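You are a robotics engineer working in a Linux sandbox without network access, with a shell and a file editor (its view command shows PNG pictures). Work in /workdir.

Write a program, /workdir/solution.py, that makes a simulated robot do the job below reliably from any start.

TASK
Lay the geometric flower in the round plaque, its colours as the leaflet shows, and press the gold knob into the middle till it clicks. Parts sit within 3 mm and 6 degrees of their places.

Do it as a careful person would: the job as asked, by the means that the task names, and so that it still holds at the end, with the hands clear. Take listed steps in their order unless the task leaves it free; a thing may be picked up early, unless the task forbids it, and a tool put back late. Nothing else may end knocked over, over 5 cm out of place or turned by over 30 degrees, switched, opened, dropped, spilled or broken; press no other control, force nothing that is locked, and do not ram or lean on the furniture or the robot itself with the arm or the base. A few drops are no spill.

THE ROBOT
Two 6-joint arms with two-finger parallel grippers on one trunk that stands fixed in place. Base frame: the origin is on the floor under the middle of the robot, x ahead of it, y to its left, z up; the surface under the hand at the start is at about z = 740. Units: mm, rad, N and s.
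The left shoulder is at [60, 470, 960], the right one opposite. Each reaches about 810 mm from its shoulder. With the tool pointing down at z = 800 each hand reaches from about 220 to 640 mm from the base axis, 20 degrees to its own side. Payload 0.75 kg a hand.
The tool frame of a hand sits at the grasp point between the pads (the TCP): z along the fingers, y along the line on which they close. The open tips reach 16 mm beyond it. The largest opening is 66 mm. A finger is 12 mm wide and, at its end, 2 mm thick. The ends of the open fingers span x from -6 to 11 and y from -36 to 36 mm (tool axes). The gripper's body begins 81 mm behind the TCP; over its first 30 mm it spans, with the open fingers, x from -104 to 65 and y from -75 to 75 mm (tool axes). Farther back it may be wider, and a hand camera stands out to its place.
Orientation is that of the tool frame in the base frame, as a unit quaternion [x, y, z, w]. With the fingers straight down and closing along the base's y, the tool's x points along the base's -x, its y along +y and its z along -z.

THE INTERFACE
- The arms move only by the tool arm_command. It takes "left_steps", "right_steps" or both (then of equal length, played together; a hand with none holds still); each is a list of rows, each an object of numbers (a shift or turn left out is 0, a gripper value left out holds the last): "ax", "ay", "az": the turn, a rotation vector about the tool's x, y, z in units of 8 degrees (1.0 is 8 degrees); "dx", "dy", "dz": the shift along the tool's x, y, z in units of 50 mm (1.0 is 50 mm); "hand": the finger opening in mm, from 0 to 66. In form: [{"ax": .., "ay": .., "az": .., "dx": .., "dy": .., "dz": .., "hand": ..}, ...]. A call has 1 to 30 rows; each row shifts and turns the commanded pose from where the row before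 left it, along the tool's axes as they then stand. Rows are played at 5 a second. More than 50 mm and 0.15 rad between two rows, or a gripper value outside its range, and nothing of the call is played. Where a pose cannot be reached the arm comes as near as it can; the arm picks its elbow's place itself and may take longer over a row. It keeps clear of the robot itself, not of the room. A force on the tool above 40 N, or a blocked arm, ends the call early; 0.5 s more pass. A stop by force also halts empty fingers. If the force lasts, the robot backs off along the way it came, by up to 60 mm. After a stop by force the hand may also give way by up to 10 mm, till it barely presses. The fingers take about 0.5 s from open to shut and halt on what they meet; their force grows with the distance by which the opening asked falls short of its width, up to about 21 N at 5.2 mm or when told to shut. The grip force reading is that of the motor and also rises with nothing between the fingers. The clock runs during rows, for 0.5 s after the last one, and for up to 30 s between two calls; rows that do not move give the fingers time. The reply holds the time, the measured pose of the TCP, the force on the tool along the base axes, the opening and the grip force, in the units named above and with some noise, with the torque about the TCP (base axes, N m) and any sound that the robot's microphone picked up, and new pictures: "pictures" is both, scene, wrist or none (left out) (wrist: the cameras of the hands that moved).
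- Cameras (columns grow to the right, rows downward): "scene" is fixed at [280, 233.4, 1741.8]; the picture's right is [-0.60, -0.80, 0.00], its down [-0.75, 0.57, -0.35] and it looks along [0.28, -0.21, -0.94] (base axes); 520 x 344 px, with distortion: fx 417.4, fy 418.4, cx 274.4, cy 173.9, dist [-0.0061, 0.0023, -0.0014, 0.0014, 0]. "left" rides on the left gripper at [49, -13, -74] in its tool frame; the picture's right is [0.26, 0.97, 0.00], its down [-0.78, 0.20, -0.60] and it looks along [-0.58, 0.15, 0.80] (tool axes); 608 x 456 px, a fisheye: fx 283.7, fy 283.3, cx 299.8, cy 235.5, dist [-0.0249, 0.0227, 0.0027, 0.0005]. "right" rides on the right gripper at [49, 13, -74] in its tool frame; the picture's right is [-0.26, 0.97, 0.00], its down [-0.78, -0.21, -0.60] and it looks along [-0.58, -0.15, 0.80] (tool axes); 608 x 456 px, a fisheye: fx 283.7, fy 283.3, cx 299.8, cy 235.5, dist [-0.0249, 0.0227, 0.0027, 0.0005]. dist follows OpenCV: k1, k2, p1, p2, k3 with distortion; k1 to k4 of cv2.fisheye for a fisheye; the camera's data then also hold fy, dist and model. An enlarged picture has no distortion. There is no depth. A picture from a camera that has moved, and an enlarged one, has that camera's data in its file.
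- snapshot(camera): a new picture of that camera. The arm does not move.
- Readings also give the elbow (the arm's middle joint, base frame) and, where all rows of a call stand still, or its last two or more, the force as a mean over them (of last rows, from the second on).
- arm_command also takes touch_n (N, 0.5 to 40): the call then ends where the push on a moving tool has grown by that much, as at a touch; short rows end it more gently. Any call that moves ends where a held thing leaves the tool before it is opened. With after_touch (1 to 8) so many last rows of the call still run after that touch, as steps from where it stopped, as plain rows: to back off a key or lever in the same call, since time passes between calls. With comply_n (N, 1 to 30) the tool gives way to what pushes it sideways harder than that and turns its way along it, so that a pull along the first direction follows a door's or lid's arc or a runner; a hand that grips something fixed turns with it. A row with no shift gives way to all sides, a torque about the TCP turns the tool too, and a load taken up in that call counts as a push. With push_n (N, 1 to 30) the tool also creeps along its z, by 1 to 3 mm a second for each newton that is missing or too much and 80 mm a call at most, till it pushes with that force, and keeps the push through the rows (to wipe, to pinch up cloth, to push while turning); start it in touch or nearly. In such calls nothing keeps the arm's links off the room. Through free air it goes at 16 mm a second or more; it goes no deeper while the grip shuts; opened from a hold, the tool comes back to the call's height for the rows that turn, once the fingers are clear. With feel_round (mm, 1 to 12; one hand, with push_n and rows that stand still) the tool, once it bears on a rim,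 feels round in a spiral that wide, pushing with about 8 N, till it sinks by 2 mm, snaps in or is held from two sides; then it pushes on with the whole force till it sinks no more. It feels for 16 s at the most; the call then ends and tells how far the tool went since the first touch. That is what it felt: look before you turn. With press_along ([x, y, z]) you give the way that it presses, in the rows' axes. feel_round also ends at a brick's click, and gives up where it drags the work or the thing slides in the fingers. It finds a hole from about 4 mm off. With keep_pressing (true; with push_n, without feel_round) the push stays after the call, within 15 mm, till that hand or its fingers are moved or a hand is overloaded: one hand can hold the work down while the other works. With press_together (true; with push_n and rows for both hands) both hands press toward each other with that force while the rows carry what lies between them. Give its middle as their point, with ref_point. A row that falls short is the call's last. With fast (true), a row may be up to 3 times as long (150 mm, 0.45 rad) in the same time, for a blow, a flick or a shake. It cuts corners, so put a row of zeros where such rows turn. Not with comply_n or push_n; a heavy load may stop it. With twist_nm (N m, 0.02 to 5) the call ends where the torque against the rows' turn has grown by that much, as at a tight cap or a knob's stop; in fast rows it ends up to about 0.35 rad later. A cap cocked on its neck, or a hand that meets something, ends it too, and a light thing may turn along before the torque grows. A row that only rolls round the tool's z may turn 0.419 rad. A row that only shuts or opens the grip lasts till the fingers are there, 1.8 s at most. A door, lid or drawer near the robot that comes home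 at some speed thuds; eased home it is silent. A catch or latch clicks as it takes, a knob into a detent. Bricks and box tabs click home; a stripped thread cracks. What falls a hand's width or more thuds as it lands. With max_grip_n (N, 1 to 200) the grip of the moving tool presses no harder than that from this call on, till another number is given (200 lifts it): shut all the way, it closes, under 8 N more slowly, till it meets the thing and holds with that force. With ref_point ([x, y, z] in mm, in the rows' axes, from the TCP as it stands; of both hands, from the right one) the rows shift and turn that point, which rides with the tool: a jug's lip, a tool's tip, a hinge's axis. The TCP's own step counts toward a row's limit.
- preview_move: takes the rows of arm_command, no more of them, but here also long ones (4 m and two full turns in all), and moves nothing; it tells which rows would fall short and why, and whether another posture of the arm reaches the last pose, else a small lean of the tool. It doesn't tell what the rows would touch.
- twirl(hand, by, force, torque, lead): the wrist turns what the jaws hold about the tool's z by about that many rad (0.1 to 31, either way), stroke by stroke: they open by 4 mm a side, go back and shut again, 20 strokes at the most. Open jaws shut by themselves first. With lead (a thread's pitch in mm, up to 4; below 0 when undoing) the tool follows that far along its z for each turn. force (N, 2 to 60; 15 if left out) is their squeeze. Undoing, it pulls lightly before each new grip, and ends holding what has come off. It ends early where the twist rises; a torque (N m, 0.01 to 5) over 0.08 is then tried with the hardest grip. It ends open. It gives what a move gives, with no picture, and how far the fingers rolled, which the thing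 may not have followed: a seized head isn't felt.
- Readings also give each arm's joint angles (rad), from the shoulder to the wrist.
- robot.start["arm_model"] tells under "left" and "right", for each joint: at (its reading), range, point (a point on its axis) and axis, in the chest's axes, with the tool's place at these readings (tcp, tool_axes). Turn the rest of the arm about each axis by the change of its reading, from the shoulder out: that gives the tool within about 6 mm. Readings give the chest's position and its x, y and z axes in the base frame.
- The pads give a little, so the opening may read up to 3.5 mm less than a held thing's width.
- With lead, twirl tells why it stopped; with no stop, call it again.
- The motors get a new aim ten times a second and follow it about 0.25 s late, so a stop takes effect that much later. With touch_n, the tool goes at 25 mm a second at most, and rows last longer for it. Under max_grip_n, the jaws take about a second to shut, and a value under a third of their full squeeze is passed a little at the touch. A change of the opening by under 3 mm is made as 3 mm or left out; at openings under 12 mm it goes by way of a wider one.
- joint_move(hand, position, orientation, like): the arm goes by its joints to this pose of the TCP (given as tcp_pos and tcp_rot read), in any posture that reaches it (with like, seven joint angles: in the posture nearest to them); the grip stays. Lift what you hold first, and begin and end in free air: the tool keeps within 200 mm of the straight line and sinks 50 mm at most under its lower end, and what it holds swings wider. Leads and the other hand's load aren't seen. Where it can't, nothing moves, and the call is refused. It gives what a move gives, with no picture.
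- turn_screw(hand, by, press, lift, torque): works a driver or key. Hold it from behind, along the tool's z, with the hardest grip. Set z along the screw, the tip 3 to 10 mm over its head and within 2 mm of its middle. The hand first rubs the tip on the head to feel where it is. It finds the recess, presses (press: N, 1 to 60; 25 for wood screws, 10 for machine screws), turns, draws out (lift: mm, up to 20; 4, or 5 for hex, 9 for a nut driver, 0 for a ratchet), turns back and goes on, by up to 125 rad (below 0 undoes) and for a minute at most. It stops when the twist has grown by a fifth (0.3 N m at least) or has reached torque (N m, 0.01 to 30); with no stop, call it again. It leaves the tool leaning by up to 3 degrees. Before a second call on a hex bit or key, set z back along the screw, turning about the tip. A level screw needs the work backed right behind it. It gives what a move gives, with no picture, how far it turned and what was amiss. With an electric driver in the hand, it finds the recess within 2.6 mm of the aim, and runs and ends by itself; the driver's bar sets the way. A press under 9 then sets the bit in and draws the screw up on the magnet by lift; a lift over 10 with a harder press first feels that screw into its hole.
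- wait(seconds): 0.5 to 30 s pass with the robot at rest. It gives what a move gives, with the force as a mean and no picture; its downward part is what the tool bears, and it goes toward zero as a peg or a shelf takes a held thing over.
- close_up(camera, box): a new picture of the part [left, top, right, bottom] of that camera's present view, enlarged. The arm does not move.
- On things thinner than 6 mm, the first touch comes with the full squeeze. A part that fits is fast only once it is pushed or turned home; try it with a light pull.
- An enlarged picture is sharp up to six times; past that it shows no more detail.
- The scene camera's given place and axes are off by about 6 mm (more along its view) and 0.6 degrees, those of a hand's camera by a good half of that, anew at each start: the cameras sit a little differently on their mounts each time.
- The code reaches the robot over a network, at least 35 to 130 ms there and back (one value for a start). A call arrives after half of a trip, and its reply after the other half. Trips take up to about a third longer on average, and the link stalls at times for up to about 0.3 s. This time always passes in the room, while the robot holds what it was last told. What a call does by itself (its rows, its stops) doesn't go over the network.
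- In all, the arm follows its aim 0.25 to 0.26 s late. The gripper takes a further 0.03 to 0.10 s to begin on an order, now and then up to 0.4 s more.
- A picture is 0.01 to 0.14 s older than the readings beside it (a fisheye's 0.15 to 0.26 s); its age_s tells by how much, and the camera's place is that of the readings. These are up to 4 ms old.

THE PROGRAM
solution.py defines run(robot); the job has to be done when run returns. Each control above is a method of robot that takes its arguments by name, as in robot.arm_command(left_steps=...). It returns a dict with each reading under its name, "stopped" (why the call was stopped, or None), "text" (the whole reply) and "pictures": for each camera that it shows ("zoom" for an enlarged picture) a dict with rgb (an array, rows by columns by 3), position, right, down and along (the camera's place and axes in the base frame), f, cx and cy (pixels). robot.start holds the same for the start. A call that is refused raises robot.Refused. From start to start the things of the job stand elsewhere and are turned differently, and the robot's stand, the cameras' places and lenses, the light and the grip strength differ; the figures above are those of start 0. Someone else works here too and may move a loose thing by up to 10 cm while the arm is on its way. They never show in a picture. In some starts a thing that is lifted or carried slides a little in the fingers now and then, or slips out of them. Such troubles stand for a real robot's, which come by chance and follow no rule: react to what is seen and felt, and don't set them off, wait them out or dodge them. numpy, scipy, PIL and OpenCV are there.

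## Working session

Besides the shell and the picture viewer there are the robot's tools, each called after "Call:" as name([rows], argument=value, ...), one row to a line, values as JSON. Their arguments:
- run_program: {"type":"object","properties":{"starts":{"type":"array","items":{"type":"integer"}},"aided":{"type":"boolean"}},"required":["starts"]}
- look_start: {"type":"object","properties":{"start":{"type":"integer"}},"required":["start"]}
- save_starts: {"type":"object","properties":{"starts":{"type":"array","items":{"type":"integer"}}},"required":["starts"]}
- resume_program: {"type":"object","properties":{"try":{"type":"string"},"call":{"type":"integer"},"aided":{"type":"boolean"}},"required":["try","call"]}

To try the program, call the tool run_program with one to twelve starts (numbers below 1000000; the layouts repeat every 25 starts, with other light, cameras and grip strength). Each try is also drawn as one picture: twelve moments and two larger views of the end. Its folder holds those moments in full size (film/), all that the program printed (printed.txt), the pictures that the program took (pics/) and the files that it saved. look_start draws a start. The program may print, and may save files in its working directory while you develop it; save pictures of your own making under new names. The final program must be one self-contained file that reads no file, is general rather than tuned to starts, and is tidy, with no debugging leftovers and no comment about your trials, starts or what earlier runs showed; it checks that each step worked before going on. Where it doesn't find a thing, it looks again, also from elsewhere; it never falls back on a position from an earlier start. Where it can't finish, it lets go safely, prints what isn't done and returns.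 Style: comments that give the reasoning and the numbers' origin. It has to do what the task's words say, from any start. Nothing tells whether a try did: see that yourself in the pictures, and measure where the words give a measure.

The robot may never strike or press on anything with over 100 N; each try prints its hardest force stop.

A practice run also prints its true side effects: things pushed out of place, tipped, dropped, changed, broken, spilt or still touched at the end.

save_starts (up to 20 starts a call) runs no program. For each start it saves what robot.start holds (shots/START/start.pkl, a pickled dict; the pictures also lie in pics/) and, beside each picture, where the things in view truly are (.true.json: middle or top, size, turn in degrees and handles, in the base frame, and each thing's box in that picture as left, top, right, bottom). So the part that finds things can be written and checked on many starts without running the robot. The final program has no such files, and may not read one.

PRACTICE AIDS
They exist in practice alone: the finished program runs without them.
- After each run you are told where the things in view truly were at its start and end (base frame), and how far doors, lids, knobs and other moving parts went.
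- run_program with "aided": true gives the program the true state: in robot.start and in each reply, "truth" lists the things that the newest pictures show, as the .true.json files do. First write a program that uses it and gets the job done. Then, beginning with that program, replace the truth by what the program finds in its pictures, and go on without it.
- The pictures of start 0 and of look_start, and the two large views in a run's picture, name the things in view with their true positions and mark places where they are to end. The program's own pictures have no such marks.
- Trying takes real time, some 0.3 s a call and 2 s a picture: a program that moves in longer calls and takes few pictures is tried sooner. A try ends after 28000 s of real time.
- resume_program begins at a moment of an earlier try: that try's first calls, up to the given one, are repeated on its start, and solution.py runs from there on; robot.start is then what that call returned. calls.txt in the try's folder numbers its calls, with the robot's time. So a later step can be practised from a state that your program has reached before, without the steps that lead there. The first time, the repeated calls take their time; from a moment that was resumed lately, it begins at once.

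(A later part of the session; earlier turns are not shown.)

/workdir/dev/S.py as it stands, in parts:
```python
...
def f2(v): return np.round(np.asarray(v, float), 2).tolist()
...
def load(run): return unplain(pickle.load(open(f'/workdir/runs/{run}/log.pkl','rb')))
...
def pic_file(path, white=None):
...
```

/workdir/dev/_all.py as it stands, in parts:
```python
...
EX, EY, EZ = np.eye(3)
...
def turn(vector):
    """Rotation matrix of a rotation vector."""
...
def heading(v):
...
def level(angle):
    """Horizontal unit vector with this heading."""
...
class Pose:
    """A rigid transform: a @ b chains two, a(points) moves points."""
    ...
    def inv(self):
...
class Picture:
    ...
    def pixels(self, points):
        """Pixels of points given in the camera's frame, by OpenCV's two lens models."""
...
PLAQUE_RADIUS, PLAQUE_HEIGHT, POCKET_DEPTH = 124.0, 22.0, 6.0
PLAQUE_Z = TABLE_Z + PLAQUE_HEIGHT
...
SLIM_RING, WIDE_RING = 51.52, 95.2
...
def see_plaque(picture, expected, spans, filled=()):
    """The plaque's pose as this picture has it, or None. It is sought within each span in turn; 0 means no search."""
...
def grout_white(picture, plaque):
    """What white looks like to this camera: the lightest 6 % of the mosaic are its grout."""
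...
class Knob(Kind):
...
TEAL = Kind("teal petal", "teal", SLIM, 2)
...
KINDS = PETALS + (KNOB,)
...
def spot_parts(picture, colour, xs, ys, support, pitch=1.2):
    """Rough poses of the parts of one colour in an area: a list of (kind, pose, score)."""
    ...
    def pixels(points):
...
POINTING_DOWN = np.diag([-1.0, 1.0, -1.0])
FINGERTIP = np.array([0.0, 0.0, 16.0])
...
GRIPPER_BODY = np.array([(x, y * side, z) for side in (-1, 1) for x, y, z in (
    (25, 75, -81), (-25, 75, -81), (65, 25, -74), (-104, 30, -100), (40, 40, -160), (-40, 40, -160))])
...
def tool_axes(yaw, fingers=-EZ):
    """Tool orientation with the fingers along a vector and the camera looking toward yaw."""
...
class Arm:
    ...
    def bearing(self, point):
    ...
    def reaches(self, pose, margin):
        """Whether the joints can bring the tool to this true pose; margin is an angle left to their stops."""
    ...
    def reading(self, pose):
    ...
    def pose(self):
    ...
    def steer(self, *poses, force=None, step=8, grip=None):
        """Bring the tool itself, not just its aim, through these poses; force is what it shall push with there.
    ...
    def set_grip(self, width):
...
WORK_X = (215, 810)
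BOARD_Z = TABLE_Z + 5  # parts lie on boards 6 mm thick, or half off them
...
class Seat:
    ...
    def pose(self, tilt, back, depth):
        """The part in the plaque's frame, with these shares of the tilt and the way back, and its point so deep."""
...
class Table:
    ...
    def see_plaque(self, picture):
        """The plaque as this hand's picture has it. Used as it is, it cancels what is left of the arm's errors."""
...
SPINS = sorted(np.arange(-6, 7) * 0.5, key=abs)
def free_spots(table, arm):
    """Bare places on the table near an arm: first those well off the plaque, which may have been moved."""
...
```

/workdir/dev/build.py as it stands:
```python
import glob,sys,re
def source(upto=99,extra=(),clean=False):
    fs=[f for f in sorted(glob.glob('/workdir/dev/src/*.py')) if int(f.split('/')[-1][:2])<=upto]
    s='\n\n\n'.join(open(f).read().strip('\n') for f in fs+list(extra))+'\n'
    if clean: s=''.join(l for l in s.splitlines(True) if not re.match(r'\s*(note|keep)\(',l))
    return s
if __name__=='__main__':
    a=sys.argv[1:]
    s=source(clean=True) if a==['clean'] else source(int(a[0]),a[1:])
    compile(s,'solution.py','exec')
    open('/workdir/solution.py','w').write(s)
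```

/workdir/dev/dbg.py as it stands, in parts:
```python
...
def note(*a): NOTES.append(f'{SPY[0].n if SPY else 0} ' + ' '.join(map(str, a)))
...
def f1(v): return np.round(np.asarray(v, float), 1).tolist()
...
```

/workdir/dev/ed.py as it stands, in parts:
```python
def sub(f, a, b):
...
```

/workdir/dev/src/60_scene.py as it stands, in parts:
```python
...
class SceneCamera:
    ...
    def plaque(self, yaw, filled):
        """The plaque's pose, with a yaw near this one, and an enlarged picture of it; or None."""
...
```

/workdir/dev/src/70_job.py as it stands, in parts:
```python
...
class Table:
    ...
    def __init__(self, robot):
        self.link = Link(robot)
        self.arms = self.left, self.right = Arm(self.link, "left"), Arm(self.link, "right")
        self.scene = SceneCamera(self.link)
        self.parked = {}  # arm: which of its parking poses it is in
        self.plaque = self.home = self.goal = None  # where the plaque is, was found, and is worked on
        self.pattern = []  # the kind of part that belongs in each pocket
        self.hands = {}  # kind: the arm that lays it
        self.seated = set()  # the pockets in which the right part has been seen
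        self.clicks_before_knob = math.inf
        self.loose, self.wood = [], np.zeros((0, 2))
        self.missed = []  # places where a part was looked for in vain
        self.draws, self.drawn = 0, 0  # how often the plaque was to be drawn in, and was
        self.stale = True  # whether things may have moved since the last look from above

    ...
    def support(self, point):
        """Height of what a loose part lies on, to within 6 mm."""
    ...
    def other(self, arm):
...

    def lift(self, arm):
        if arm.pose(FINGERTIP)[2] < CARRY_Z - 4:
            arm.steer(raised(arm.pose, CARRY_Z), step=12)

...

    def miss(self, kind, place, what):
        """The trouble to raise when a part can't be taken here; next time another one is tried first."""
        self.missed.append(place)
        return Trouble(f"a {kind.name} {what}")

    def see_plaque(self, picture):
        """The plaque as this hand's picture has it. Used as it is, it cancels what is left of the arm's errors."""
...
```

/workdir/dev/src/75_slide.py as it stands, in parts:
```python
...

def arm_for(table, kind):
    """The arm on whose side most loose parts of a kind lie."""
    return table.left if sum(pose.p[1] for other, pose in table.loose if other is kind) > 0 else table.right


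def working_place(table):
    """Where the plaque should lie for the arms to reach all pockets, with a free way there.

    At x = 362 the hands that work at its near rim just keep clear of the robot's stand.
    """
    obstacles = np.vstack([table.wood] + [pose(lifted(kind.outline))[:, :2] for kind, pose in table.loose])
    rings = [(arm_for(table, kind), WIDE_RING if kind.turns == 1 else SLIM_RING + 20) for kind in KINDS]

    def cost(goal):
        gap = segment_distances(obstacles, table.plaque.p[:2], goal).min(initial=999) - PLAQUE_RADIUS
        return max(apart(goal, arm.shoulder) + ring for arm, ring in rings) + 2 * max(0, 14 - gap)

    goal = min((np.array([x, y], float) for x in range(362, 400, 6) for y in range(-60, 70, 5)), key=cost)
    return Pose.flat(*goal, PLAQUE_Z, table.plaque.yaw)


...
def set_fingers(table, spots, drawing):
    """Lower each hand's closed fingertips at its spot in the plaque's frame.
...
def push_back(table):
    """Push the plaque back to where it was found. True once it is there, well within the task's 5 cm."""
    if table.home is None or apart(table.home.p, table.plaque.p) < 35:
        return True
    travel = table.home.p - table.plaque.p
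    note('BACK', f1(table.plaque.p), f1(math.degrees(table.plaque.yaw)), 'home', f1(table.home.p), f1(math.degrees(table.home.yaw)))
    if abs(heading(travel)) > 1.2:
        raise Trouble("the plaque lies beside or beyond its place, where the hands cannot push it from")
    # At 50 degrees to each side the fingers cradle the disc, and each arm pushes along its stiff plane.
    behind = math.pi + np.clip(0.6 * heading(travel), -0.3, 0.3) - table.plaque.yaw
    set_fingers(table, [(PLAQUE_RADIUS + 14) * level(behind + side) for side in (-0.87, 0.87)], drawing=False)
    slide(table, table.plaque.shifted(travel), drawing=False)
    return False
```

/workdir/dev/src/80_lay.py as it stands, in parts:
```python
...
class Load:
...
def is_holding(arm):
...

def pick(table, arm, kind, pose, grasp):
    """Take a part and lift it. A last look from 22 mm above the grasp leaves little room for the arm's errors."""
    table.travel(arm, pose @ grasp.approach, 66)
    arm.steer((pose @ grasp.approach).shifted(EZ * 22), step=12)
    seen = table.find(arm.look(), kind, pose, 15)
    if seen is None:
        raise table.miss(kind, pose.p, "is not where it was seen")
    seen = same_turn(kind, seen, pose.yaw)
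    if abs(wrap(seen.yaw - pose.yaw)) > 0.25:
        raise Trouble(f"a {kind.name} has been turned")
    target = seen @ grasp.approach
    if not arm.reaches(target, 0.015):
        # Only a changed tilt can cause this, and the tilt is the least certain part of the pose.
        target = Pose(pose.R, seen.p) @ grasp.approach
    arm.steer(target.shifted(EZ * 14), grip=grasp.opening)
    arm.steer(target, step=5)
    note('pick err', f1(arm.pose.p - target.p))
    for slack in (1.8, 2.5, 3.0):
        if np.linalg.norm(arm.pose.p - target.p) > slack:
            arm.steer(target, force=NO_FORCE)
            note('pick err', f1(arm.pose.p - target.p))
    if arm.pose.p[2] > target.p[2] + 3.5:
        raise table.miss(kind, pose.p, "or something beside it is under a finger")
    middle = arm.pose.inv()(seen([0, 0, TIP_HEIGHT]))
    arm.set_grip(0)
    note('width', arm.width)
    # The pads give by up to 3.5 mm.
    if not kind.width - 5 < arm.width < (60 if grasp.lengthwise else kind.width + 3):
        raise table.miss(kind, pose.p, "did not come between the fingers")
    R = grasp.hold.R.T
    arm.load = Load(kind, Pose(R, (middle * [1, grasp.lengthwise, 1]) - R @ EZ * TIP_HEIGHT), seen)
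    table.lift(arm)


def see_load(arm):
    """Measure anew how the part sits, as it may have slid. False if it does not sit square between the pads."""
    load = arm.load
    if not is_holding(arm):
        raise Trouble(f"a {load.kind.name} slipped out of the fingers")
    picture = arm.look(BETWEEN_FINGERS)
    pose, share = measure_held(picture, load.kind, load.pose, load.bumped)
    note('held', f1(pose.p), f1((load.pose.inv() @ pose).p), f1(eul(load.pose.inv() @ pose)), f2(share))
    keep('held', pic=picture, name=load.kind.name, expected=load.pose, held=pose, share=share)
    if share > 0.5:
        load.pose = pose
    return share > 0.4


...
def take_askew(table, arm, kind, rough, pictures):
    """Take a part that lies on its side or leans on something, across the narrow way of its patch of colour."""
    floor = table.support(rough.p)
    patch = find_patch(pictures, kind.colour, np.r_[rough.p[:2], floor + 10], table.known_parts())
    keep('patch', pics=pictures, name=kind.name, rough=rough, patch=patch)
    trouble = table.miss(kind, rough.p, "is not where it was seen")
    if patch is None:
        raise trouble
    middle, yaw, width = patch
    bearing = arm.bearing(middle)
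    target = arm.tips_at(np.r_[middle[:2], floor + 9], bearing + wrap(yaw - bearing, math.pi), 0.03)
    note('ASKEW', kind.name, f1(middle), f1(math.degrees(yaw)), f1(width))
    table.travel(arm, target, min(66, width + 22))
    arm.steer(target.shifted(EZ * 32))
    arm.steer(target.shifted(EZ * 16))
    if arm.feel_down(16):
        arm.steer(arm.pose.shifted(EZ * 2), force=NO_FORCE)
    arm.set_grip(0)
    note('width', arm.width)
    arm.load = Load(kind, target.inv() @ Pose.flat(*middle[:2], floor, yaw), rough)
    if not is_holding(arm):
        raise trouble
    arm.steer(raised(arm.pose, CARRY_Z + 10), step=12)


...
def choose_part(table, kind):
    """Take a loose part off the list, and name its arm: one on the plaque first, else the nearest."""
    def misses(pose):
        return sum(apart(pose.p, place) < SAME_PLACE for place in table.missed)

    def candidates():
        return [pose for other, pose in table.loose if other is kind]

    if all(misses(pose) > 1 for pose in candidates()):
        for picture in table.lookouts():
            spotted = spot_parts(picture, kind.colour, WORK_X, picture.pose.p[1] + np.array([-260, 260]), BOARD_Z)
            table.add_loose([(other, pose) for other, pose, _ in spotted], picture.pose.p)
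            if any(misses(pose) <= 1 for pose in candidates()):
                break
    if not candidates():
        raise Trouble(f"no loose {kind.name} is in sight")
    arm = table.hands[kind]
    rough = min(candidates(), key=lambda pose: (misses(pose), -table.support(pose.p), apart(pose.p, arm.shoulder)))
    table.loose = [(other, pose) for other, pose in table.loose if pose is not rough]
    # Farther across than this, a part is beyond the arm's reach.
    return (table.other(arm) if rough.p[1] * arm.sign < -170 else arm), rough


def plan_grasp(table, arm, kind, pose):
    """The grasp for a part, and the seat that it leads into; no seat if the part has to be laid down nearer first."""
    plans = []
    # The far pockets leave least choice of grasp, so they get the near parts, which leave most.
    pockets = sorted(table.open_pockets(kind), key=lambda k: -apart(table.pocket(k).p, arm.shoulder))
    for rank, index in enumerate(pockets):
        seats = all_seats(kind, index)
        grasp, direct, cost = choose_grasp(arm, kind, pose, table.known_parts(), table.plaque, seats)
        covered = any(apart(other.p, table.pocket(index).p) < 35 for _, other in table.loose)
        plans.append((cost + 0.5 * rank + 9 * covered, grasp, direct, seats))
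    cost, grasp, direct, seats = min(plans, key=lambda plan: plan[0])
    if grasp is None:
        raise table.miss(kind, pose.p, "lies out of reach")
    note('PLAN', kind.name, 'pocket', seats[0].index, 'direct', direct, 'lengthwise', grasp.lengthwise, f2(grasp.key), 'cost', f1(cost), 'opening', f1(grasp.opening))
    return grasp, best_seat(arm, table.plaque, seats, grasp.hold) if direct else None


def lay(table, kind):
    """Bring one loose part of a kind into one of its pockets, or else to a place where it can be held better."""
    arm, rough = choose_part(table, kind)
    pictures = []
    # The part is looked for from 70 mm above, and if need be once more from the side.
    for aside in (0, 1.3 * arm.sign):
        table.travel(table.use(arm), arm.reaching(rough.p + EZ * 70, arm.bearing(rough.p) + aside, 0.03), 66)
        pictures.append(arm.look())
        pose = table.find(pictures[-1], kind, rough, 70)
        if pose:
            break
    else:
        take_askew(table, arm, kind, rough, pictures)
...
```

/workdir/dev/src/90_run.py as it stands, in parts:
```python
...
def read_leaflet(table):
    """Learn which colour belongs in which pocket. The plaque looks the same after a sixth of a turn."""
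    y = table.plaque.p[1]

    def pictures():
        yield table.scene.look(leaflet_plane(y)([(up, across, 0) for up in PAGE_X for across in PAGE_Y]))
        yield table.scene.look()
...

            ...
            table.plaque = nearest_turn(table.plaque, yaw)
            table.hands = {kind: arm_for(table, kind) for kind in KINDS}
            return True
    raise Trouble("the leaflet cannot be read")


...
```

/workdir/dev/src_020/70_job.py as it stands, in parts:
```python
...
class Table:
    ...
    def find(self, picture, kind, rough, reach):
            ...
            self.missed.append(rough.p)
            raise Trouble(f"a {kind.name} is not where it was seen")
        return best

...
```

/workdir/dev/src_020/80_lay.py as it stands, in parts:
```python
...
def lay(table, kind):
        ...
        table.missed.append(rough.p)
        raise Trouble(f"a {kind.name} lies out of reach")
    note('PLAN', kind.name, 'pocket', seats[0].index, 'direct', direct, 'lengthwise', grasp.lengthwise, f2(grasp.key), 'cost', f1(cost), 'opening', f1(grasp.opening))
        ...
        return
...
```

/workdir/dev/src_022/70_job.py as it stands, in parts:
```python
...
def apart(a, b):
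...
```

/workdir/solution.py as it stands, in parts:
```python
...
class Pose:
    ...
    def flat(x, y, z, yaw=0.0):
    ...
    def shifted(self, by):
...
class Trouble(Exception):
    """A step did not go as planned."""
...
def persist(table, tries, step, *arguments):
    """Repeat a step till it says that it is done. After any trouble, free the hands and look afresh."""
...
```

```bash
cd /workdir/dev; grep -h -E "^[0-9]+ (left|right) dq" ../runs/026_start15/notes.txt | sed -n '8p;16p' | cut -c1-150; grep -n "hands\b" src/*.py | grep -v '#' | grep "table.hands\|self.hands"; python3 - <<'E'
from ed import sub
sub('75_slide.py','''def arm_for(table, kind):
    """The arm on whose side most loose parts of a kind lie."""
    return table.left if sum(pose.p[1] for other, pose in table.loose if other is kind) > 0 else table.right


''','')
sub('75_slide.py','''    At x = 362 the hands that work at its near rim just keep clear of the robot's stand.
    """
''','''    At x = 362, as the arms read it, the hands that work at its near rim just keep clear of the robot's stand.
    """
    near = Pose(POINTING_DOWN, [362, 0, PLAQUE_Z])
    least = 2 * near.p[0] - np.mean([arm.reading(near).p[0] for arm in table.arms])
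''')
sub('75_slide.py','''    rings = [(arm_for(table, kind), WIDE_RING if kind.turns == 1 else SLIM_RING + 20) for kind in KINDS]
''','''    rings = [(table.nearest_arm(pose.p), WIDE_RING if kind.turns == 1 else SLIM_RING + 20) for kind, pose in table.loose]
''')
sub('75_slide.py','''        return max(apart(goal, arm.shoulder) + ring for arm, ring in rings) + 2 * max(0, 14 - gap)

    goal = min((np.array([x, y], float) for x in range(362, 400, 6) for y in range(-60, 70, 5)), key=cost)
''','''        return max((apart(goal, arm.shoulder) + ring for arm, ring in rings), default=0) + 2 * max(0, 14 - gap)

    goal = min((np.array([least + x, y]) for x in range(0, 40, 6) for y in sorted(range(-60, 70, 5), key=abs)), key=cost)
''')
sub('75_slide.py','''    # At 50 degrees to each side the fingers cradle the disc, and each arm pushes along its stiff plane.
    behind = math.pi + np.clip(0.6 * heading(travel), -0.3, 0.3) - table.plaque.yaw
    set_fingers(table, [(PLAQUE_RADIUS + 14) * level(behind + side) for side in (-0.87, 0.87)], drawing=False)
''','''    behind = math.pi + np.clip(0.6 * heading(travel), -0.3, 0.3) - table.plaque.yaw
    # At 50 degrees to each side the fingers cradle the disc, and each arm pushes along its stiff plane.
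    # They go farther round where the robot's stand leaves them no room there.
    for spread in np.radians([50, 56, 62, 68]):
        spots = [(PLAQUE_RADIUS + 14) * level(behind + side * spread) for side in (-1, 1)]
        if all(arm.reaches(Pose(tool_axes(arm.sign * 0.1), table.plaque(spot) - 6 * EX), 0.07)
               for arm, spot in zip(table.arms, spots)):
            break
    note('spread', f1(math.degrees(spread)))
    set_fingers(table, spots, drawing=False)
''')
sub('70_job.py','''        self.hands = {}  # kind: the arm that lays it
''','')
sub('70_job.py','''    def lift(self, arm):''','''    def nearest_arm(self, point):
        return min(self.arms, key=lambda arm: apart(point, arm.shoulder))

    def lift(self, arm):''')
sub('90_run.py','''            table.hands = {kind: arm_for(table, kind) for kind in KINDS}
''','')
sub('80_lay.py','''    arm = table.hands[kind]
    rough = min(candidates(), key=lambda pose: (misses(pose), -table.support(pose.p), apart(pose.p, arm.shoulder)))
    table.loose = [(other, pose) for other, pose in table.loose if pose is not rough]
    # Farther across than this, a part is beyond the arm's reach.
    return (table.other(arm) if rough.p[1] * arm.sign < -170 else arm), rough
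''','''    rough = min(candidates(), key=lambda pose: (misses(pose), -table.support(pose.p), distance(pose)))
    table.loose = [(other, pose) for other, pose in table.loose if pose is not rough]
    return table.nearest_arm(rough.p), rough
''')
sub('80_lay.py','''    def candidates():
        return [pose for other, pose in table.loose if other is kind]
''','''    def distance(pose):
        return apart(pose.p, table.nearest_arm(pose.p).shoulder)

    def candidates():
        return [pose for other, pose in table.loose if other is kind]
''')
E
python3 build.py 99 dbg.py; sed -n 1,35p src/75_slide.py; grep -n "knob" ../runs/026_start19/notes.txt | head; cat src/60_scene.py
```

```text
34 left dq [-0.89, -0.85, 1.01, 3.24, 3.08, -2.99] shift [32.0, 5.3, -3.5] cam [-0.12, 0.1, -0.0] [2.4, -0.1, 4.2] res [1.6, 0.6, 0.8, 0.8, 1.6, 0.9, 
59 right dq [0.46, -0.47, 0.44, -1.36, -1.33, 1.55] shift [15.9, 12.7, -3.9] cam [0.44, -0.13, 0.0] [-2.9, -1.4, 1.3] res [1.8, 1.0, 1.3, 0.4, 1.0, 1.
src/80_lay.py:246:    arm = table.hands[kind]
src/90_run.py:46:            table.hands = {kind: arm_for(table, kind) for kind in KINDS}
# ---------------------------------------------------------------- Moving the plaque

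def segment_distances(points, a, b):
    s = np.clip((points - a) @ (b - a) / ((b - a) @ (b - a) + 1e-9), 0, 1)
    return np.linalg.norm(points - a - s[:, None] * (b - a), axis=1)


def working_place(table):
    """Where the plaque should lie for the arms to reach all pockets, with a free way there.

    At x = 362, as the arms read it, the hands that work at its near rim just keep clear of the robot's stand.
    """
    near = Pose(POINTING_DOWN, [362, 0, PLAQUE_Z])
    least = 2 * near.p[0] - np.mean([arm.reading(near).p[0] for arm in table.arms])
    obstacles = np.vstack([table.wood] + [pose(lifted(kind.outline))[:, :2] for kind, pose in table.loose])
    rings = [(table.nearest_arm(pose.p), WIDE_RING if kind.turns == 1 else SLIM_RING + 20) for kind, pose in table.loose]

    def cost(goal):
        gap = segment_distances(obstacles, table.plaque.p[:2], goal).min(initial=999) - PLAQUE_RADIUS
        return max((apart(goal, arm.shoulder) + ring for arm, ring in rings), default=0) + 2 * max(0, 14 - gap)

    goal = min((np.array([least + x, y]) for x in range(0, 40, 6) for y in sorted(range(-60, 70, 5), key=abs)), key=cost)
    return Pose.flat(*goal, PLAQUE_Z, table.plaque.yaw)


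def pushing_pose(arm, tips, drawing):
    """For drawing, the hands turn their narrow camera sides to each other; for pushing, the cameras face the plaque."""
    return arm.tips_at(tips, arm.sign * (1.1 if drawing else 0.1), 0.06)


def set_fingers(table, spots, drawing):
    """Lower each hand's closed fingertips at its spot in the plaque's frame.

    For drawing they go onto a pocket's floor, for pushing half way down the rim.
    """
# ---------------------------------------------------------------- The view from above

# The stretch of table in which things are looked for: all that the arms can reach.
WORK_X = (215, 810)
BOARD_Z = TABLE_Z + 5  # parts lie on boards 6 mm thick, or half off them


class SceneCamera:
    """The fixed camera. Its given pose is put right once, by the plaque lying level on the table."""

    def __init__(self, link):
        self.link, self.fix, self.white = link, Pose(), None
        self.whole = Picture(link.start["pictures"]["scene"])

    def look(self, points=None):
        """The whole view, or the part around these points enlarged."""
        box = None
        if points is not None:
            uv = self.whole.pixels((self.fix @ self.whole.pose).inv()(points))
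            size = np.array(self.whole.rgb.shape[1::-1])
            low = np.clip(uv.min(0), 0, size - 40)
            box = np.r_[low, np.clip(uv.max(0), low + 40, size)]
        picture = self.link.picture("scene", box, self.white)
        picture.pose = self.fix @ picture.pose
        return picture

    def area(self, xs, ys):
        return self.look(np.array([(x, y, TABLE_Z + 14) for x in xs for y in ys]))

    def plaque(self, yaw, filled):
        """The plaque's pose, with a yaw near this one, and an enlarged picture of it; or None."""
        rough = search_plaque(self.look(), PLAQUE_Z, np.array([250, 700]), np.array([-280, 320]), yaw, filled)
        picture = self.area(*(rough.p[k] + np.array([-135, 135]) for k in (0, 1)))
        pose, agree = fit_plaque(picture, picture.pose.inv() @ rough, (6, 5, 4, 4, 2.5, 1.5, 0.8, 0.6))
        seen = picture.pose @ pose
        note('scene plaque', agree, f1(seen.p), f1(eul(seen)))
        if agree < AGREE_PLENTY or seen.tilt > 0.1 or abs(seen.p[2] - PLAQUE_Z) > 45:
            return None
        # From a metre off, the distance is the least certain: the plaque is slid along the view to its known height.
        view = seen.p - picture.pose.p
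        plaque = flattened(seen.shifted(view * (PLAQUE_Z - seen.p[2]) / view[2]))
        if self.white is None:
            picture.white = self.white = grout_white(picture, seen)
            self.fix = plaque @ seen.inv()
        # In the picture handed on, the plaque lies exactly at the pose that is reported.
        picture.pose = plaque @ pose.inv()
        return plaque, picture

    def parts(self):
        """All parts in view, as (kind, rough pose), best first, from three enlarged and overlapping strips."""
        found = []
        for middle in (-370, 0, 370):
            ys = middle - 230, middle + 230
            picture = self.area(WORK_X, ys)
            for petal in PETALS:
                found += spot_parts(picture, petal.colour, WORK_X, ys, BOARD_Z)
        parts = []
        for kind, pose, _ in sorted(found, key=lambda f: -f[2]):
            if all(apart(pose.p, other.p) > SAME_PLACE for _, other in parts):
                parts.append((kind, pose))
        return parts

    def wood(self, plaque):
        """Points of the boards, which are redder and less blue than the table."""
        picture = self.look()
        view = TopView(picture, picture.pose.inv() @ Pose.flat(0, 0, BOARD_Z), (230, 730), (-480, 560), 5.0)
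        r, g, b = np.moveaxis(np.log(view.rgb / self.white + 0.04), -1, 0)
        off_plaque = np.linalg.norm(view.xy - plaque.p[:2], axis=2) > PLAQUE_RADIUS + 8
        mask = ((r - g > 0.06) & (b - g < -0.12) & off_plaque).astype(np.uint8)
        return view.xy[cv2.morphologyEx(mask, cv2.MORPH_OPEN, np.ones((4, 4))) > 0]


def parking_poses(arm, eye):
    """Folded poses of an arm, first those that hide least of the work from the eye."""
    work = np.array([[530, 330], [530, 110], [530, -110], [530, -330], [370, 0]])

    def hidden(pose):
        elbow = arm.joints(pose)[2][0]
        points = np.array([pose.p, pose([-104, 0, -95]), arm.wrist(pose), (elbow + arm.wrist(pose)) / 2, elbow])
        shadow = eye + (points - eye) * (eye[2] - TABLE_Z) / np.maximum(eye[2] - points[:, 2:], 1)
        return np.maximum(0, 300 - np.linalg.norm(shadow[:, None, :2] - work, axis=2)).sum()

    bearings = -arm.sign * np.radians([0, 25, 50, 70])
    return sorted((Pose(tool_axes(b), arm.shoulder + 220 * level(b) + EZ * 80) for b in bearings), key=hidden)
```

```bash
cd /workdir/dev; python3 - <<'E'
from ed import sub
sub('70_job.py','''    def miss(self, kind, place, what):
        """The trouble to raise when a part can't be taken here; next time another one is tried first."""
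        self.missed.append(place)
        return Trouble(f"a {kind.name} {what}")

''','')
sub('70_job.py','# places where a part was looked for in vain','# places from which a part could not be taken')
sub('80_lay.py','''raise table.miss(kind, pose.p, "is not where it was seen")''','''raise Trouble(f"a {kind.name} is not where it was seen")''')
sub('80_lay.py','''raise table.miss(kind, pose.p, "or something beside it is under a finger")''','''raise Trouble(f"a {kind.name} or something beside it is under a finger")''')
sub('80_lay.py','''raise table.miss(kind, pose.p, "did not come between the fingers")''','''raise Trouble(f"a {kind.name} did not come between the fingers")''')
sub('80_lay.py','''raise table.miss(kind, pose.p, "lies out of reach")''','''raise Trouble(f"a {kind.name} lies out of reach")''')
sub('80_lay.py','''    trouble = table.miss(kind, rough.p, "is not where it was seen")
    if patch is None:
        raise trouble
''','''    if patch is None:
        raise Trouble(f"a {kind.name} is not where it was seen")
''')
sub('80_lay.py','''    if not is_holding(arm):
        raise trouble
''','''    if not is_holding(arm):
        raise Trouble(f"a {kind.name} did not come between the fingers")
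''')
sub('80_lay.py','''    arm, rough = choose_part(table, kind)
''','''    arm, rough = choose_part(table, kind)
    table.missed.append(rough.p)  # till it is in the hand; after a trouble, another part is then tried first
''')
sub('80_lay.py','''    pick(table, arm, kind, pose, grasp)
''','''    pick(table, arm, kind, pose, grasp)
    table.missed.pop()
''')
sub('75_slide.py','''    rings = [(table.nearest_arm(pose.p), WIDE_RING if kind.turns == 1 else SLIM_RING + 20) for kind, pose in table.loose]
''','''    rings = [(table.nearest_arm(pose.p), WIDE_RING if kind.turns == 1 else SLIM_RING + 20)
             for kind, pose in table.loose]
''')
sub('75_slide.py','''    goal = min((np.array([least + x, y]) for x in range(0, 40, 6) for y in sorted(range(-60, 70, 5), key=abs)), key=cost)
    return Pose.flat(*goal, PLAQUE_Z, table.plaque.yaw)
''','''    goals = (np.array([least + x, y]) for x in range(0, 40, 6) for y in sorted(range(-60, 70, 5), key=abs))
    return Pose.flat(*min(goals, key=cost), PLAQUE_Z, table.plaque.yaw)
''')
E
grep -n "miss(" src/*; cat build.py; cat > tpush.py <<'E'
_wp = working_place
def working_place(table):
    return _wp(table).shifted(-28 * EX)
def make_flower(table):
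    persist(table, 4, read_leaflet)
    for arm in table.arms:
        persist(table, 4, calibrate_arm, arm)
    table.stale = True
    persist(table, 8, draw_in)
E
python3 build.py 99 tpush.py dbg.py; tail -48 ../solution.py | head -14
```

```text
import glob,sys,re
def source(upto=99,extra=(),clean=False):
    fs=[f for f in sorted(glob.glob('/workdir/dev/src/*.py')) if int(f.split('/')[-1][:2])<=upto]
    s='\n\n\n'.join(open(f).read().strip('\n') for f in fs+list(extra))+'\n'
    if clean: s=''.join(l for l in s.splitlines(True) if not re.match(r'\s*(note|keep)\(',l))
    return s
if __name__=='__main__':
    a=sys.argv[1:]
    s=source(clean=True) if a==['clean'] else source(int(a[0]),a[1:])
    compile(s,'solution.py','exec')
    open('/workdir/solution.py','w').write(s)


_wp = working_place
def working_place(table):
    return _wp(table).shifted(-28 * EX)
def make_flower(table):
    persist(table, 4, read_leaflet)
    for arm in table.arms:
        persist(table, 4, calibrate_arm, arm)
    table.stale = True
    persist(table, 8, draw_in)


import pickle
```

```bash
cd /workdir/dev; cat > tpush.py <<'E'
_wp, _mf, _pick = working_place, make_flower, pick
def is15(table): return abs(table.link.start['right_tcp_pos'][0] - 367.8) < 1
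def working_place(table):
    return _wp(table).shifted(-28 * EX * is15(table))
def make_flower(table):
    if not is15(table): return _mf(table)
    persist(table, 4, read_leaflet)
    for arm in table.arms:
        persist(table, 4, calibrate_arm, arm)
    table.stale = True
    persist(table, 8, draw_in)
DROPPED = []
def pick(table, arm, kind, pose, grasp):
    _pick(table, arm, kind, pose, grasp)
    if kind in DROPPED or kind is TEAL: return
    DROPPED.append(kind)
    def ok(tool): return arm.reaches(tool, 0.1) and arm.reaches(tool.shifted(EZ * 40), 0.1) and all(apart(p, table.plaque.p) > PLAQUE_RADIUS + 20 or p[2] > 800 for p in tool(GRIPPER_BODY)) and all(apart(p, q.p) > 50 or p[2] > 790 for p in tool(GRIPPER_BODY) for _, q in table.loose)
    tools = (Pose(tool_axes(arm.bearing(spot) + spin) @ turn(EX * side * 1.05), spot + EZ * 32) @ Pose(p=-FINGERTIP) for spot in free_spots(table, arm) for spin in SPINS for side in (1, -1))
    tool = next(filter(ok, tools), None)
    note('TEST DROP', kind.name, tool and f1(tool(FINGERTIP)))
    if tool is None: return
    arm.steer(arm.pose.shifted(EZ * 20))
    arm.steer(tool.shifted(EZ * 40), step=30)
    arm.steer(tool)
    arm.set_grip(66)
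    arm.load = None
    arm.steer(tool.shifted(EZ * 40))
    table.missed.pop()
    raise Trouble('test drop')
E
python3 build.py 99 tpush.py dbg.py
```

```text
(no output)
```

Call:
run_program(starts=[15,19,7])

```text
start 15: the program ran to its end; ended at 271 s after 180 calls; force stops 0; side effects: none; picture: runs/028_start15/film.png
truly, at the start (base frame, mm): round plaque middle [540.0, 0.0, 751.0], turned 175.0 degrees; yellow petal middle [478.0, 319.0, 754.0], turned 7.0 degrees; teal petal middle [478.0, 255.0, 754.0], turned -5.0 degrees; yellow petal middle [579.0, 303.0, 754.0], turned -41.0 degrees; teal petal middle [478.0, 191.0, 754.0], turned 3.0 degrees; yellow petal middle [564.0, 191.0, 754.0], turned -2.0 degrees; teal petal middle [639.0, 320.0, 754.0], turned 80.0 degrees; blue petal middle [512.0, -197.0, 754.0], turned 120.0 degrees; green petal middle [497.0, -267.0, 754.0], turned 175.0 degrees; blue petal middle [587.0, -371.0, 754.0], turned -141.0 degrees; green petal middle [461.0, -361.0, 754.0], turned -150.0 degrees; blue petal middle [660.0, -221.0, 754.0], turned -11.0 degrees; green petal middle [583.0, -268.0, 754.0], turned 4.0 degrees; gold knob middle [632.0, 201.0, 756.0], turned 34.0 degrees; wide petal board middle [542.0, -267.0, 743.0], turned -90.0 degrees; slim petal board middle [548.0, 255.0, 743.0], turned -90.0 degrees
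truly, at the end (base frame, mm): round plaque middle [534.0, -1.0, 751.0], turned 177.0 degrees; yellow petal middle [478.0, 319.0, 754.0], turned 7.0 degrees; teal petal middle [478.0, 255.0, 754.0], turned -5.0 degrees; yellow petal middle [579.0, 303.0, 754.0], turned -41.0 degrees; teal petal middle [478.0, 191.0, 754.0], turned 3.0 degrees; yellow petal middle [564.0, 191.0, 754.0], turned -2.0 degrees; teal petal middle [639.0, 320.0, 754.0], turned 80.0 degrees; blue petal middle [512.0, -197.0, 754.0], turned 120.0 degrees; green petal middle [497.0, -267.0, 754.0], turned 175.0 degrees; blue petal middle [587.0, -371.0, 754.0], turned -141.0 degrees; green petal middle [461.0, -361.0, 754.0], turned -150.0 degrees; blue petal middle [660.0, -221.0, 754.0], turned -11.0 degrees; green petal middle [583.0, -268.0, 754.0], turned 4.0 degrees; gold knob middle [632.0, 201.0, 756.0], turned 34.0 degrees; wide petal board middle [542.0, -267.0, 743.0], turned -90.0 degrees
Not laid: yellow petal, yellow petal, yellow petal, teal petal, teal petal, teal petal, blue petal, blue petal, blue petal, green petal, green petal, green petal, gold knob
The knob has not clicked.
calls 180 t 269.8

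start 19: the program ran to its end; ended at 1194 s after 829 calls; force stops 0; side effects: none; picture: runs/028_start19/film.png
truly, at the start (base frame, mm): round plaque middle [558.0, -5.0, 751.0], turned -90.0 degrees; yellow petal middle [472.0, 321.0, 754.0], turned 77.0 degrees; teal petal middle [478.0, 242.0, 754.0], turned 3.0 degrees; yellow petal middle [593.0, 325.0, 754.0], turned -35.0 degrees; teal petal middle [487.0, 179.0, 754.0], turned 11.0 degrees; yellow petal middle [551.0, 251.0, 754.0], turned -140.0 degrees; teal petal middle [648.0, 251.0, 754.0], turned -61.0 degrees; blue petal middle [485.0, -177.0, 754.0], turned 129.0 degrees; green petal middle [472.0, -279.0, 754.0], turned -126.0 degrees; blue petal middle [670.0, -256.0, 752.0], turned 104.0 degrees; green petal middle [473.0, -368.0, 754.0], turned 68.0 degrees; blue petal middle [589.0, -329.0, 754.0], turned 180.0 degrees; green petal middle [595.0, -225.0, 754.0], turned -51.0 degrees; gold knob middle [615.0, 151.0, 754.0], turned 20.0 degrees; slim petal board middle [548.0, 252.0, 743.0], turned -82.0 degrees; wide petal board middle [546.0, -266.0, 743.0], turned -88.0 degrees
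truly, at the end (base frame, mm): round plaque middle [547.0, -6.0, 751.0], turned -91.0 degrees; yellow petal middle [502.0, 21.0, 764.0], turned -31.0 degrees; teal petal middle [591.0, -33.0, 765.0], turned -32.0 degrees; yellow petal middle [592.0, 19.0, 765.0], turned -150.0 degrees; teal petal middle [501.0, -31.0, 765.0], turned -151.0 degrees; yellow petal middle [545.0, -58.0, 765.0], turned 88.0 degrees; teal petal middle [548.0, 46.0, 765.0], turned -91.0 degrees; blue petal middle [589.0, -82.0, 765.0], turned -61.0 degrees; green petal middle [634.0, -8.0, 765.0], turned -1.0 degrees; blue petal middle [592.0, 69.0, 764.0], turned 59.0 degrees; green petal middle [501.0, -81.0, 765.0], turned -121.0 degrees; blue petal middle [459.0, -4.0, 765.0], turned 179.0 degrees; green petal middle [504.0, 71.0, 765.0], turned 119.0 degrees; gold knob middle [355.0, 256.0, 750.0], turned 1.0 degrees
Looking again: test drop
Looking again: a yellow petal is not where it was seen
Looking again: test drop
Looking again: test drop
Looking again: test drop
Looking again: no loose gold knob is in sight
Looking again: no loose gold knob is in sight
Looking again: no loose gold knob is in sight
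Looking again: no loose gold knob is in sight
Looking again: no loose gold knob is in sight
Looking again: no loose gold knob is in sight
Looking again: no loose gold knob is in sight
Looking again: no loose gold knob is in sight
Looking again: no loose gold knob is in sight
Giving up: no loose gold knob is in sight
Not laid: gold knob
The knob has not clicked.
calls 829 t 1192.9

start 7: the program ran to its end; ended at 955 s after 631 calls; force stops 0; side effects: none; picture: runs/028_start7/film.png
truly, at the start (base frame, mm): round plaque middle [558.0, -5.0, 751.0], turned -90.0 degrees; yellow petal middle [478.0, 319.0, 754.0], turned 7.0 degrees; teal petal middle [478.0, 255.0, 754.0], turned -5.0 degrees; yellow petal middle [661.0, 364.0, 753.0], turned 116.0 degrees; teal petal middle [478.0, 191.0, 754.0], turned 3.0 degrees; yellow petal middle [544.0, 189.0, 754.0], turned 106.0 degrees; teal petal middle [564.0, 255.0, 754.0], turned 4.0 degrees; blue petal middle [456.0, -203.0, 754.0], turned -29.0 degrees; green petal middle [611.0, -367.0, 754.0], turned -67.0 degrees; blue petal middle [566.0, -179.0, 754.0], turned 108.0 degrees; green petal middle [441.0, -329.0, 754.0], turned 173.0 degrees; blue petal middle [670.0, -238.0, 753.0], turned -79.0 degrees; green petal middle [605.0, -287.0, 754.0], turned 104.0 degrees; gold knob middle [599.0, 201.0, 756.0], turned 10.0 degrees; slim petal board middle [548.0, 255.0, 743.0], turned -90.0 degrees; wide petal board middle [548.0, -265.0, 743.0], turned -90.0 degrees
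truly, at the end (base frame, mm): round plaque middle [545.0, -6.0, 751.0], turned -90.0 degrees; yellow petal middle [545.0, -58.0, 765.0], turned 90.0 degrees; teal petal middle [590.0, -32.0, 765.0], turned 149.0 degrees; yellow petal middle [499.0, 20.0, 765.0], turned 150.0 degrees; teal petal middle [500.0, -32.0, 765.0], turned -150.0 degrees; yellow petal middle [589.0, 20.0, 764.0], turned 31.0 degrees; teal petal middle [545.0, 46.0, 765.0], turned -90.0 degrees; blue petal middle [589.0, 71.0, 765.0], turned 60.0 degrees; green petal middle [501.0, 70.0, 765.0], turned 120.0 degrees; blue petal middle [589.0, -81.0, 765.0], turned -60.0 degrees; green petal middle [632.0, -5.0, 765.0], turned 0.0 degrees; blue petal middle [458.0, -6.0, 765.0], turned -180.0 degrees; green petal middle [501.0, -82.0, 765.0], turned -120.0 degrees; gold knob middle [545.0, -6.0, 767.0], turned -24.0 degrees; slim petal board middle [548.0, 255.0, 743.0], turned -90.0 degrees; wide petal board middle [548.0, -265.0, 743.0], turned -90.0 degrees
Looking again: test drop
Looking again: test drop
Looking again: test drop
Looking again: test drop
The flower is laid and the knob has clicked.
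calls 631 t 953.8
```

```bash
cd /workdir/dev; grep -h -E "spread|BACK|DRAW" ../runs/028_start15/notes.txt; grep -h " slide " ../runs/028_start15/notes.txt | tail -22 | cut -c1-190 | sed -n '1~3p'; for s in 19 7; do echo == $s; grep -h -E "TEST|ASKEW|LAY|PUT|TROUBLE| feel " ../runs/028_start$s/notes.txt | awk '$1>70' | cut -c1-150 | head -24; done; grep -h -A8 "TEST DROP gold" ../runs/028_start19/notes.txt | cut -c1-150; ls ../runs/028_start19/pics | grep png | tail -100 | head -30 | tr '\n' ' '
```

```text
67 DRAW [558.2, 10.3, 762.0] 54.6 goal [356.1, -15.0, 762.0] 54.6
99 DRAW [356.2, -17.0, 762.0] 52.9 goal [356.1, -15.0, 762.0] 54.6
105 BACK [356.2, -17.0, 762.0] 52.9 home [558.2, 10.3, 762.0] 54.6
105 spread 62.0
141 BACK [403.0, -9.1, 762.0] 57.2 home [558.2, 10.3, 762.0] 54.6
141 spread 50.0
128 slide 88.3 [[368.8, 117.7, 751.7], [388.0, -135.9, 754.9]] [([-10.8, -0.9, 2.3], [-13.7, 13.4, 13.1]), ([-14.9, -5.2, -0.3], [-19.0, -15.2, 13.7])]
131 slide 116.6 [[395.1, 119.1, 753.9], [418.3, -133.9, 757.8]] [([-12.9, -2.7, 1.8], [-14.7, 12.4, 11.4]), ([-7.7, -6.3, 2.4], [-16.0, -15.1, 13.6])]
155 slide 12.0 [[318.5, 95.3, 745.6], [333.9, -120.9, 747.3]] [([-5.0, -1.0, 2.7], [-5.3, 6.3, 3.5]), ([-5.7, -0.9, 3.1], [-7.2, -6.2, 5.7])]
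158 slide 36.3 [[340.9, 97.2, 746.9], [360.1, -119.5, 748.2]] [([-12.9, -2.0, 0.8], [-10.8, 8.4, 5.9]), ([-8.3, -2.1, 1.0], [-9.8, -8.2, 5.2])]
161 slide 68.4 [[373.1, 100.3, 748.1], [391.6, -115.7, 749.1]] [([-14.8, -4.8, 0.5], [-11.8, 9.0, 4.8]), ([-6.9, -4.2, 1.3], [-10.2, -11.0, 6.8])]
164 slide 100.5 [[405.9, 104.5, 749.3], [422.5, -110.7, 750.1]] [([-15.4, -5.5, 1.6], [-14.4, 11.1, 8.6]), ([-7.4, -4.4, 1.5], [-12.6, -12.1, 8.2])]
167 slide 133.0 [[438.7, 108.0, 750.2], [454.1, -107.0, 750.9]] [([-15.1, -6.7, 0.8], [-15.5, 10.5, 7.9]), ([-8.2, -5.8, 0.7], [-13.4, -12.8, 6.2])]
170 slide 167.6 [[472.9, 112.2, 752.2], [488.4, -100.8, 753.0]] [([-9.8, -5.3, 3.6], [-12.8, 9.1, 6.9]), ([-4.3, -3.4, 2.5], [-13.2, -10.5, 7.9])]
== 19
108 TEST DROP yellow petal [405.0, 370.0, 772.0]
113 TROUBLE test drop 
127 TROUBLE a yellow petal is not where it was seen 
201 PUT DOWN [380.0, 295.0, 740.0]
319 TEST DROP blue petal [380.0, -270.0, 772.0]
324 TROUBLE test drop 
400 PUT DOWN [380.0, -270.0, 740.0]
442 TEST DROP green petal [405.0, -395.0, 772.0]
447 TROUBLE test drop 
565 TEST DROP gold knob [380.0, 245.0, 772.0]
570 TROUBLE test drop 
593 TROUBLE no loose gold knob is in sight 
616 TROUBLE no loose gold knob is in sight 
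639 TROUBLE no loose gold knob is in sight 
662 TROUBLE no loose gold knob is in sight 
685 TROUBLE no loose gold knob is in sight 
708 TROUBLE no loose gold knob is in sight 
731 TROUBLE no loose gold knob is in sight 
754 TROUBLE no loose gold knob is in sight 
777 TROUBLE no loose gold knob is in sight 
== 7
109 TEST DROP yellow petal [380.0, 320.0, 772.0]
114 TROUBLE test drop 
297 TEST DROP blue petal [380.0, -270.0, 772.0]
302 TROUBLE test drop 
373 PUT DOWN [380.0, -270.0, 740.0]
414 TEST DROP green petal [405.0, -320.0, 772.0]
419 TROUBLE test drop 
527 TEST DROP gold knob [380.0, 245.0, 772.0]
532 TROUBLE test drop 
565 TEST DROP gold knob [380.0, 245.0, 772.0]
570 TROUBLE test drop 
574 scene plaque 597 [359.0, -14.3, 762.9] [-0.1, -0.1, 29.0]
574 seated yellow petal [-0.5, -0.7, 2.4] -0.7 0.93 aside 0.3
574 seated teal petal [-1.0, 0.2, 1.7] 0.8 0.98 aside 0.5
574 seated yellow petal [-0.9, 2.7, 11.1] -0.4 0.94 aside 0.3
574 seated teal petal [0.9, 1.7, 9.0] -0.1 0.97 aside 0.3
574 seated yellow petal [4.1, -1.6, 21.3] 0.2 0.99 aside 0.1
574 seated teal petal [-0.4, -0.2, 0.0] -0.7 0.99 aside 0.4
665_right.png 667_right.png 670_scene.png 671_zoom.png 672_scene.png 673_zoom.png 674_zoom.png 675_zoom.png 678_left.png 680_left.png 682_left.png 686_right.png 688_right.png 690_right.png 693_scene.png 694_zoom.png 695_scene.png 696_zoom.png 697_zoom.png 698_zoom.png 701_left.png 703_left.png 705_left.png 709_right.png 711_right.png 713_right.png 716_scene.png 717_zoom.png 718_scene.png 719_zoom.png 
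```

```bash
cd /workdir/dev; ls ../runs/028_start19/pics | grep png | awk -F_ '$1>=571 && $1<=593' | tr '\n' ' '; python3 - <<'E'
from S import *
import os
P='/workdir/runs/028_start19/pics/'
fs=[f for f in sorted(os.listdir(P)) if f.endswith('png') and 571<=int(f[:3])<=593]
ims=[]
for f in fs:
    p=pic_file(P+f)
    uv=p.pixels(p.pose.inv()(np.array([[355,256,750.]])))[0]
    h,w=p.rgb.shape[:2]
    if 0<uv[0]<w and 0<uv[1]<h:
        r=int(p.focal[0]*45/np.linalg.norm(p.pose.p-[355,256,750]))
        c=cv2.getRectSubPix(p.rgb,(2*r,2*r),tuple(map(float,uv)))
        c=cv2.resize(c,(300,300),interpolation=cv2.INTER_CUBIC); cv2.putText(c,f,(5,15),0,.5,(255,255,255)); ims.append(c)
while len(ims)%4: ims.append(ims[0]*0)
Image.fromarray(np.vstack([np.hstack(ims[k:k+4]) for k in range(0,len(ims),4)])).save('z.png')
E
```

```text
571_right.png 574_right.png 582_zoom.png 583_right.png 586_zoom.png 587_right.png 
```

View /workdir/dev/z.png

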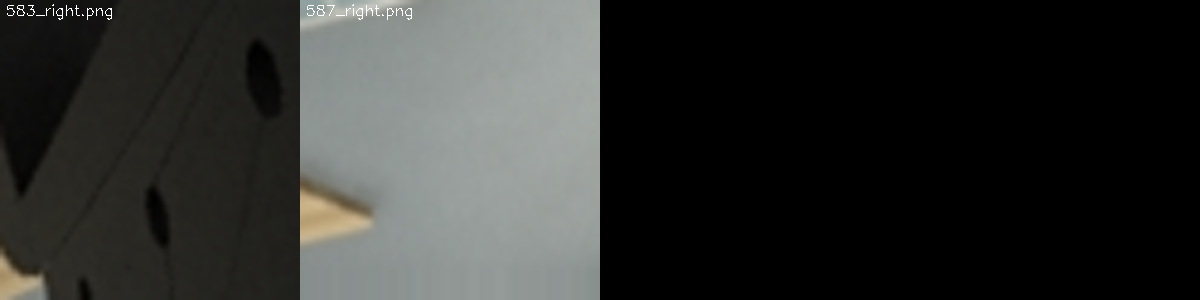

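```bash
cd /workdir/dev; python3 - <<'E'
from S import *
import os
P='/workdir/runs/028_start19/pics/'
fs=[f for f in sorted(os.listdir(P)) if f.endswith('png') and 670<=int(f[:3])<=683]
ims=[]
for f in fs:
    p=pic_file(P+f)
    uv=p.pixels(p.pose.inv()(np.array([[355,256,750.]])))[0]
    h,w=p.rgb.shape[:2]
    if 0<uv[0]<w and 0<uv[1]<h:
        r=int(p.focal[0]*45/np.linalg.norm(p.pose.p-[355,256,750]))
        c=cv2.getRectSubPix(p.rgb,(2*r,2*r),tuple(map(float,uv)))
        c=cv2.resize(c,(300,300),interpolation=cv2.INTER_CUBIC); cv2.putText(c,f,(5,15),0,.5,(255,255,255)); ims.append(c)
while len(ims)%4: ims.append(ims[0]*0)
Image.fromarray(np.vstack([np.hstack(ims[k:k+4]) for k in range(0,len(ims),4)])).save('z.png')
E
```

```text
(no output)
```

View /workdir/dev/z.png

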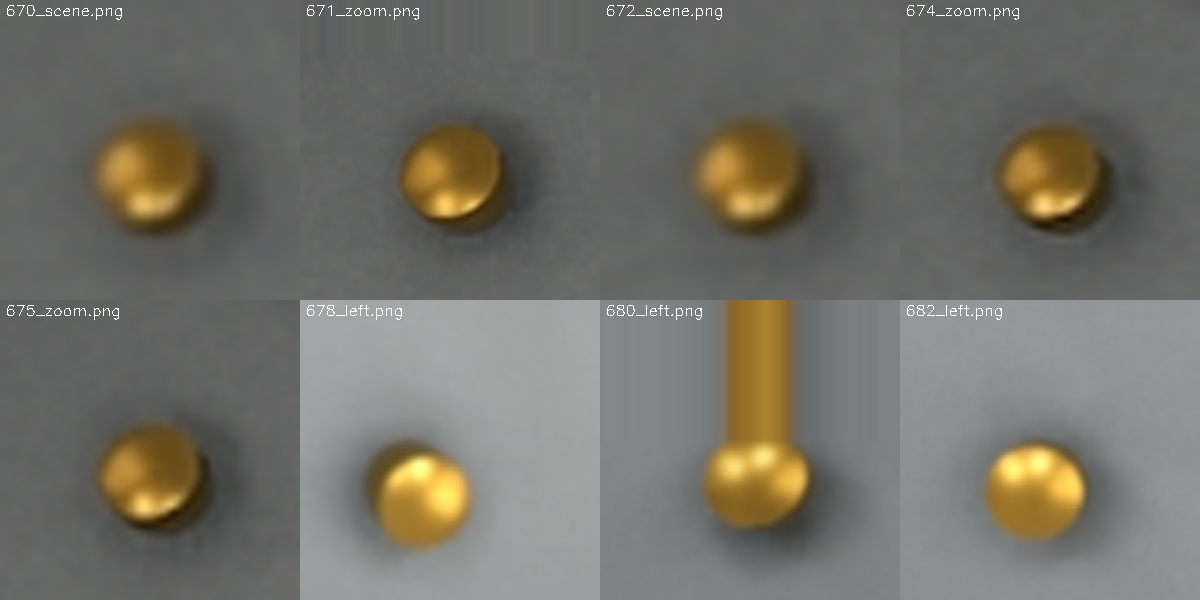

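```bash
cd /workdir/dev; cat > x6.py <<'E'
from S import *
P='/workdir/runs/028_start19/pics/'
p=pic_file(P+'671_zoom.png')
pl=see_plaque(p,Pose.flat(360,-5,PLAQUE_Z,math.radians(30)),(25,),range(12))
print(pl and pl.p)
L=load('028_start19')
W={}
for e in L:
    if 'pic' in e and e['pic'].white is not None: W[(e['tag'],tuple(np.round(e['pic'].white)))]=1
print(W.keys())
white=grout_white(p,pl) if pl else np.array([150,150,150.])
print(white)
for f in ('674_zoom','675_zoom','678_left','682_left'):
    p=pic_file(P+f+'.png', white if 'zoom' in f else [e for e in L if e['tag']=='find'][0]['pic'].white)
    print(f,[(k.name,f1(q.p),f2(s)) for k,q,s in spot_parts(p,'yellow',WORK_X,(140,600),BOARD_Z)])
E
python3 x6.py; grep -n "gold\|knob" ../runs/028_start19/notes.txt | head -20 | cut -c1-150; tail -5 ../runs/028_start19/calls.txt
```

```text
[356.58 -16.35 773.34]
dict_keys([('find', (np.float32(190.0), np.float32(196.0), np.float32(187.0))), ('held', (np.float32(190.0), np.float32(196.0), np.float32(187.0))), ('seated', (np.float32(190.0), np.float32(196.0), np.float32(187.0))), ('find', (np.float32(183.0), np.float32(189.0), np.float32(177.0))), ('seated', (np.float32(164.0), np.float32(161.0), np.float32(151.0))), ('held', (np.float32(183.0), np.float32(189.0), np.float32(177.0))), ('seated', (np.float32(183.0), np.float32(189.0), np.float32(177.0)))])
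[136.88 138.63 127.54]
674_zoom []
675_zoom []
678_left []
682_left [('gold knob', [367.4, 252.8, 745.7], 0.49)]
500:558 find gold knob [610.0, 143.3, 745.3] [17.6, 3.1, 1.2] 0.74
501:558 find gold knob [610.0, 143.3, 745.2] [17.7, 3.1, 0.6] 0.75
502:558 PLAN gold knob pocket 12 direct True lengthwise False [0.0, -0.56] cost 0.9 opening 44.1
503:561 find gold knob [613.5, 141.9, 740.9] [15.9, 0.4, 1.0] 0.79
504:561 find gold knob [613.5, 142.0, 741.0] [16.0, 0.7, 0.0] 0.79
507:565 TEST DROP gold knob [380.0, 245.0, 772.0]
523:593 TROUBLE no loose gold knob is in sight 
538:616 TROUBLE no loose gold knob is in sight 
553:639 TROUBLE no loose gold knob is in sight 
568:662 TROUBLE no loose gold knob is in sight 
583:685 TROUBLE no loose gold knob is in sight 
598:708 TROUBLE no loose gold knob is in sight 
613:731 TROUBLE no loose gold knob is in sight 
628:754 TROUBLE no loose gold knob is in sight 
643:777 TROUBLE no loose gold knob is in sight 
825 1193.2 s close_up
826 1193.5 s snapshot
827 1193.6 s close_up
828 1193.7 s close_up
829 1194.2 s close_up
```

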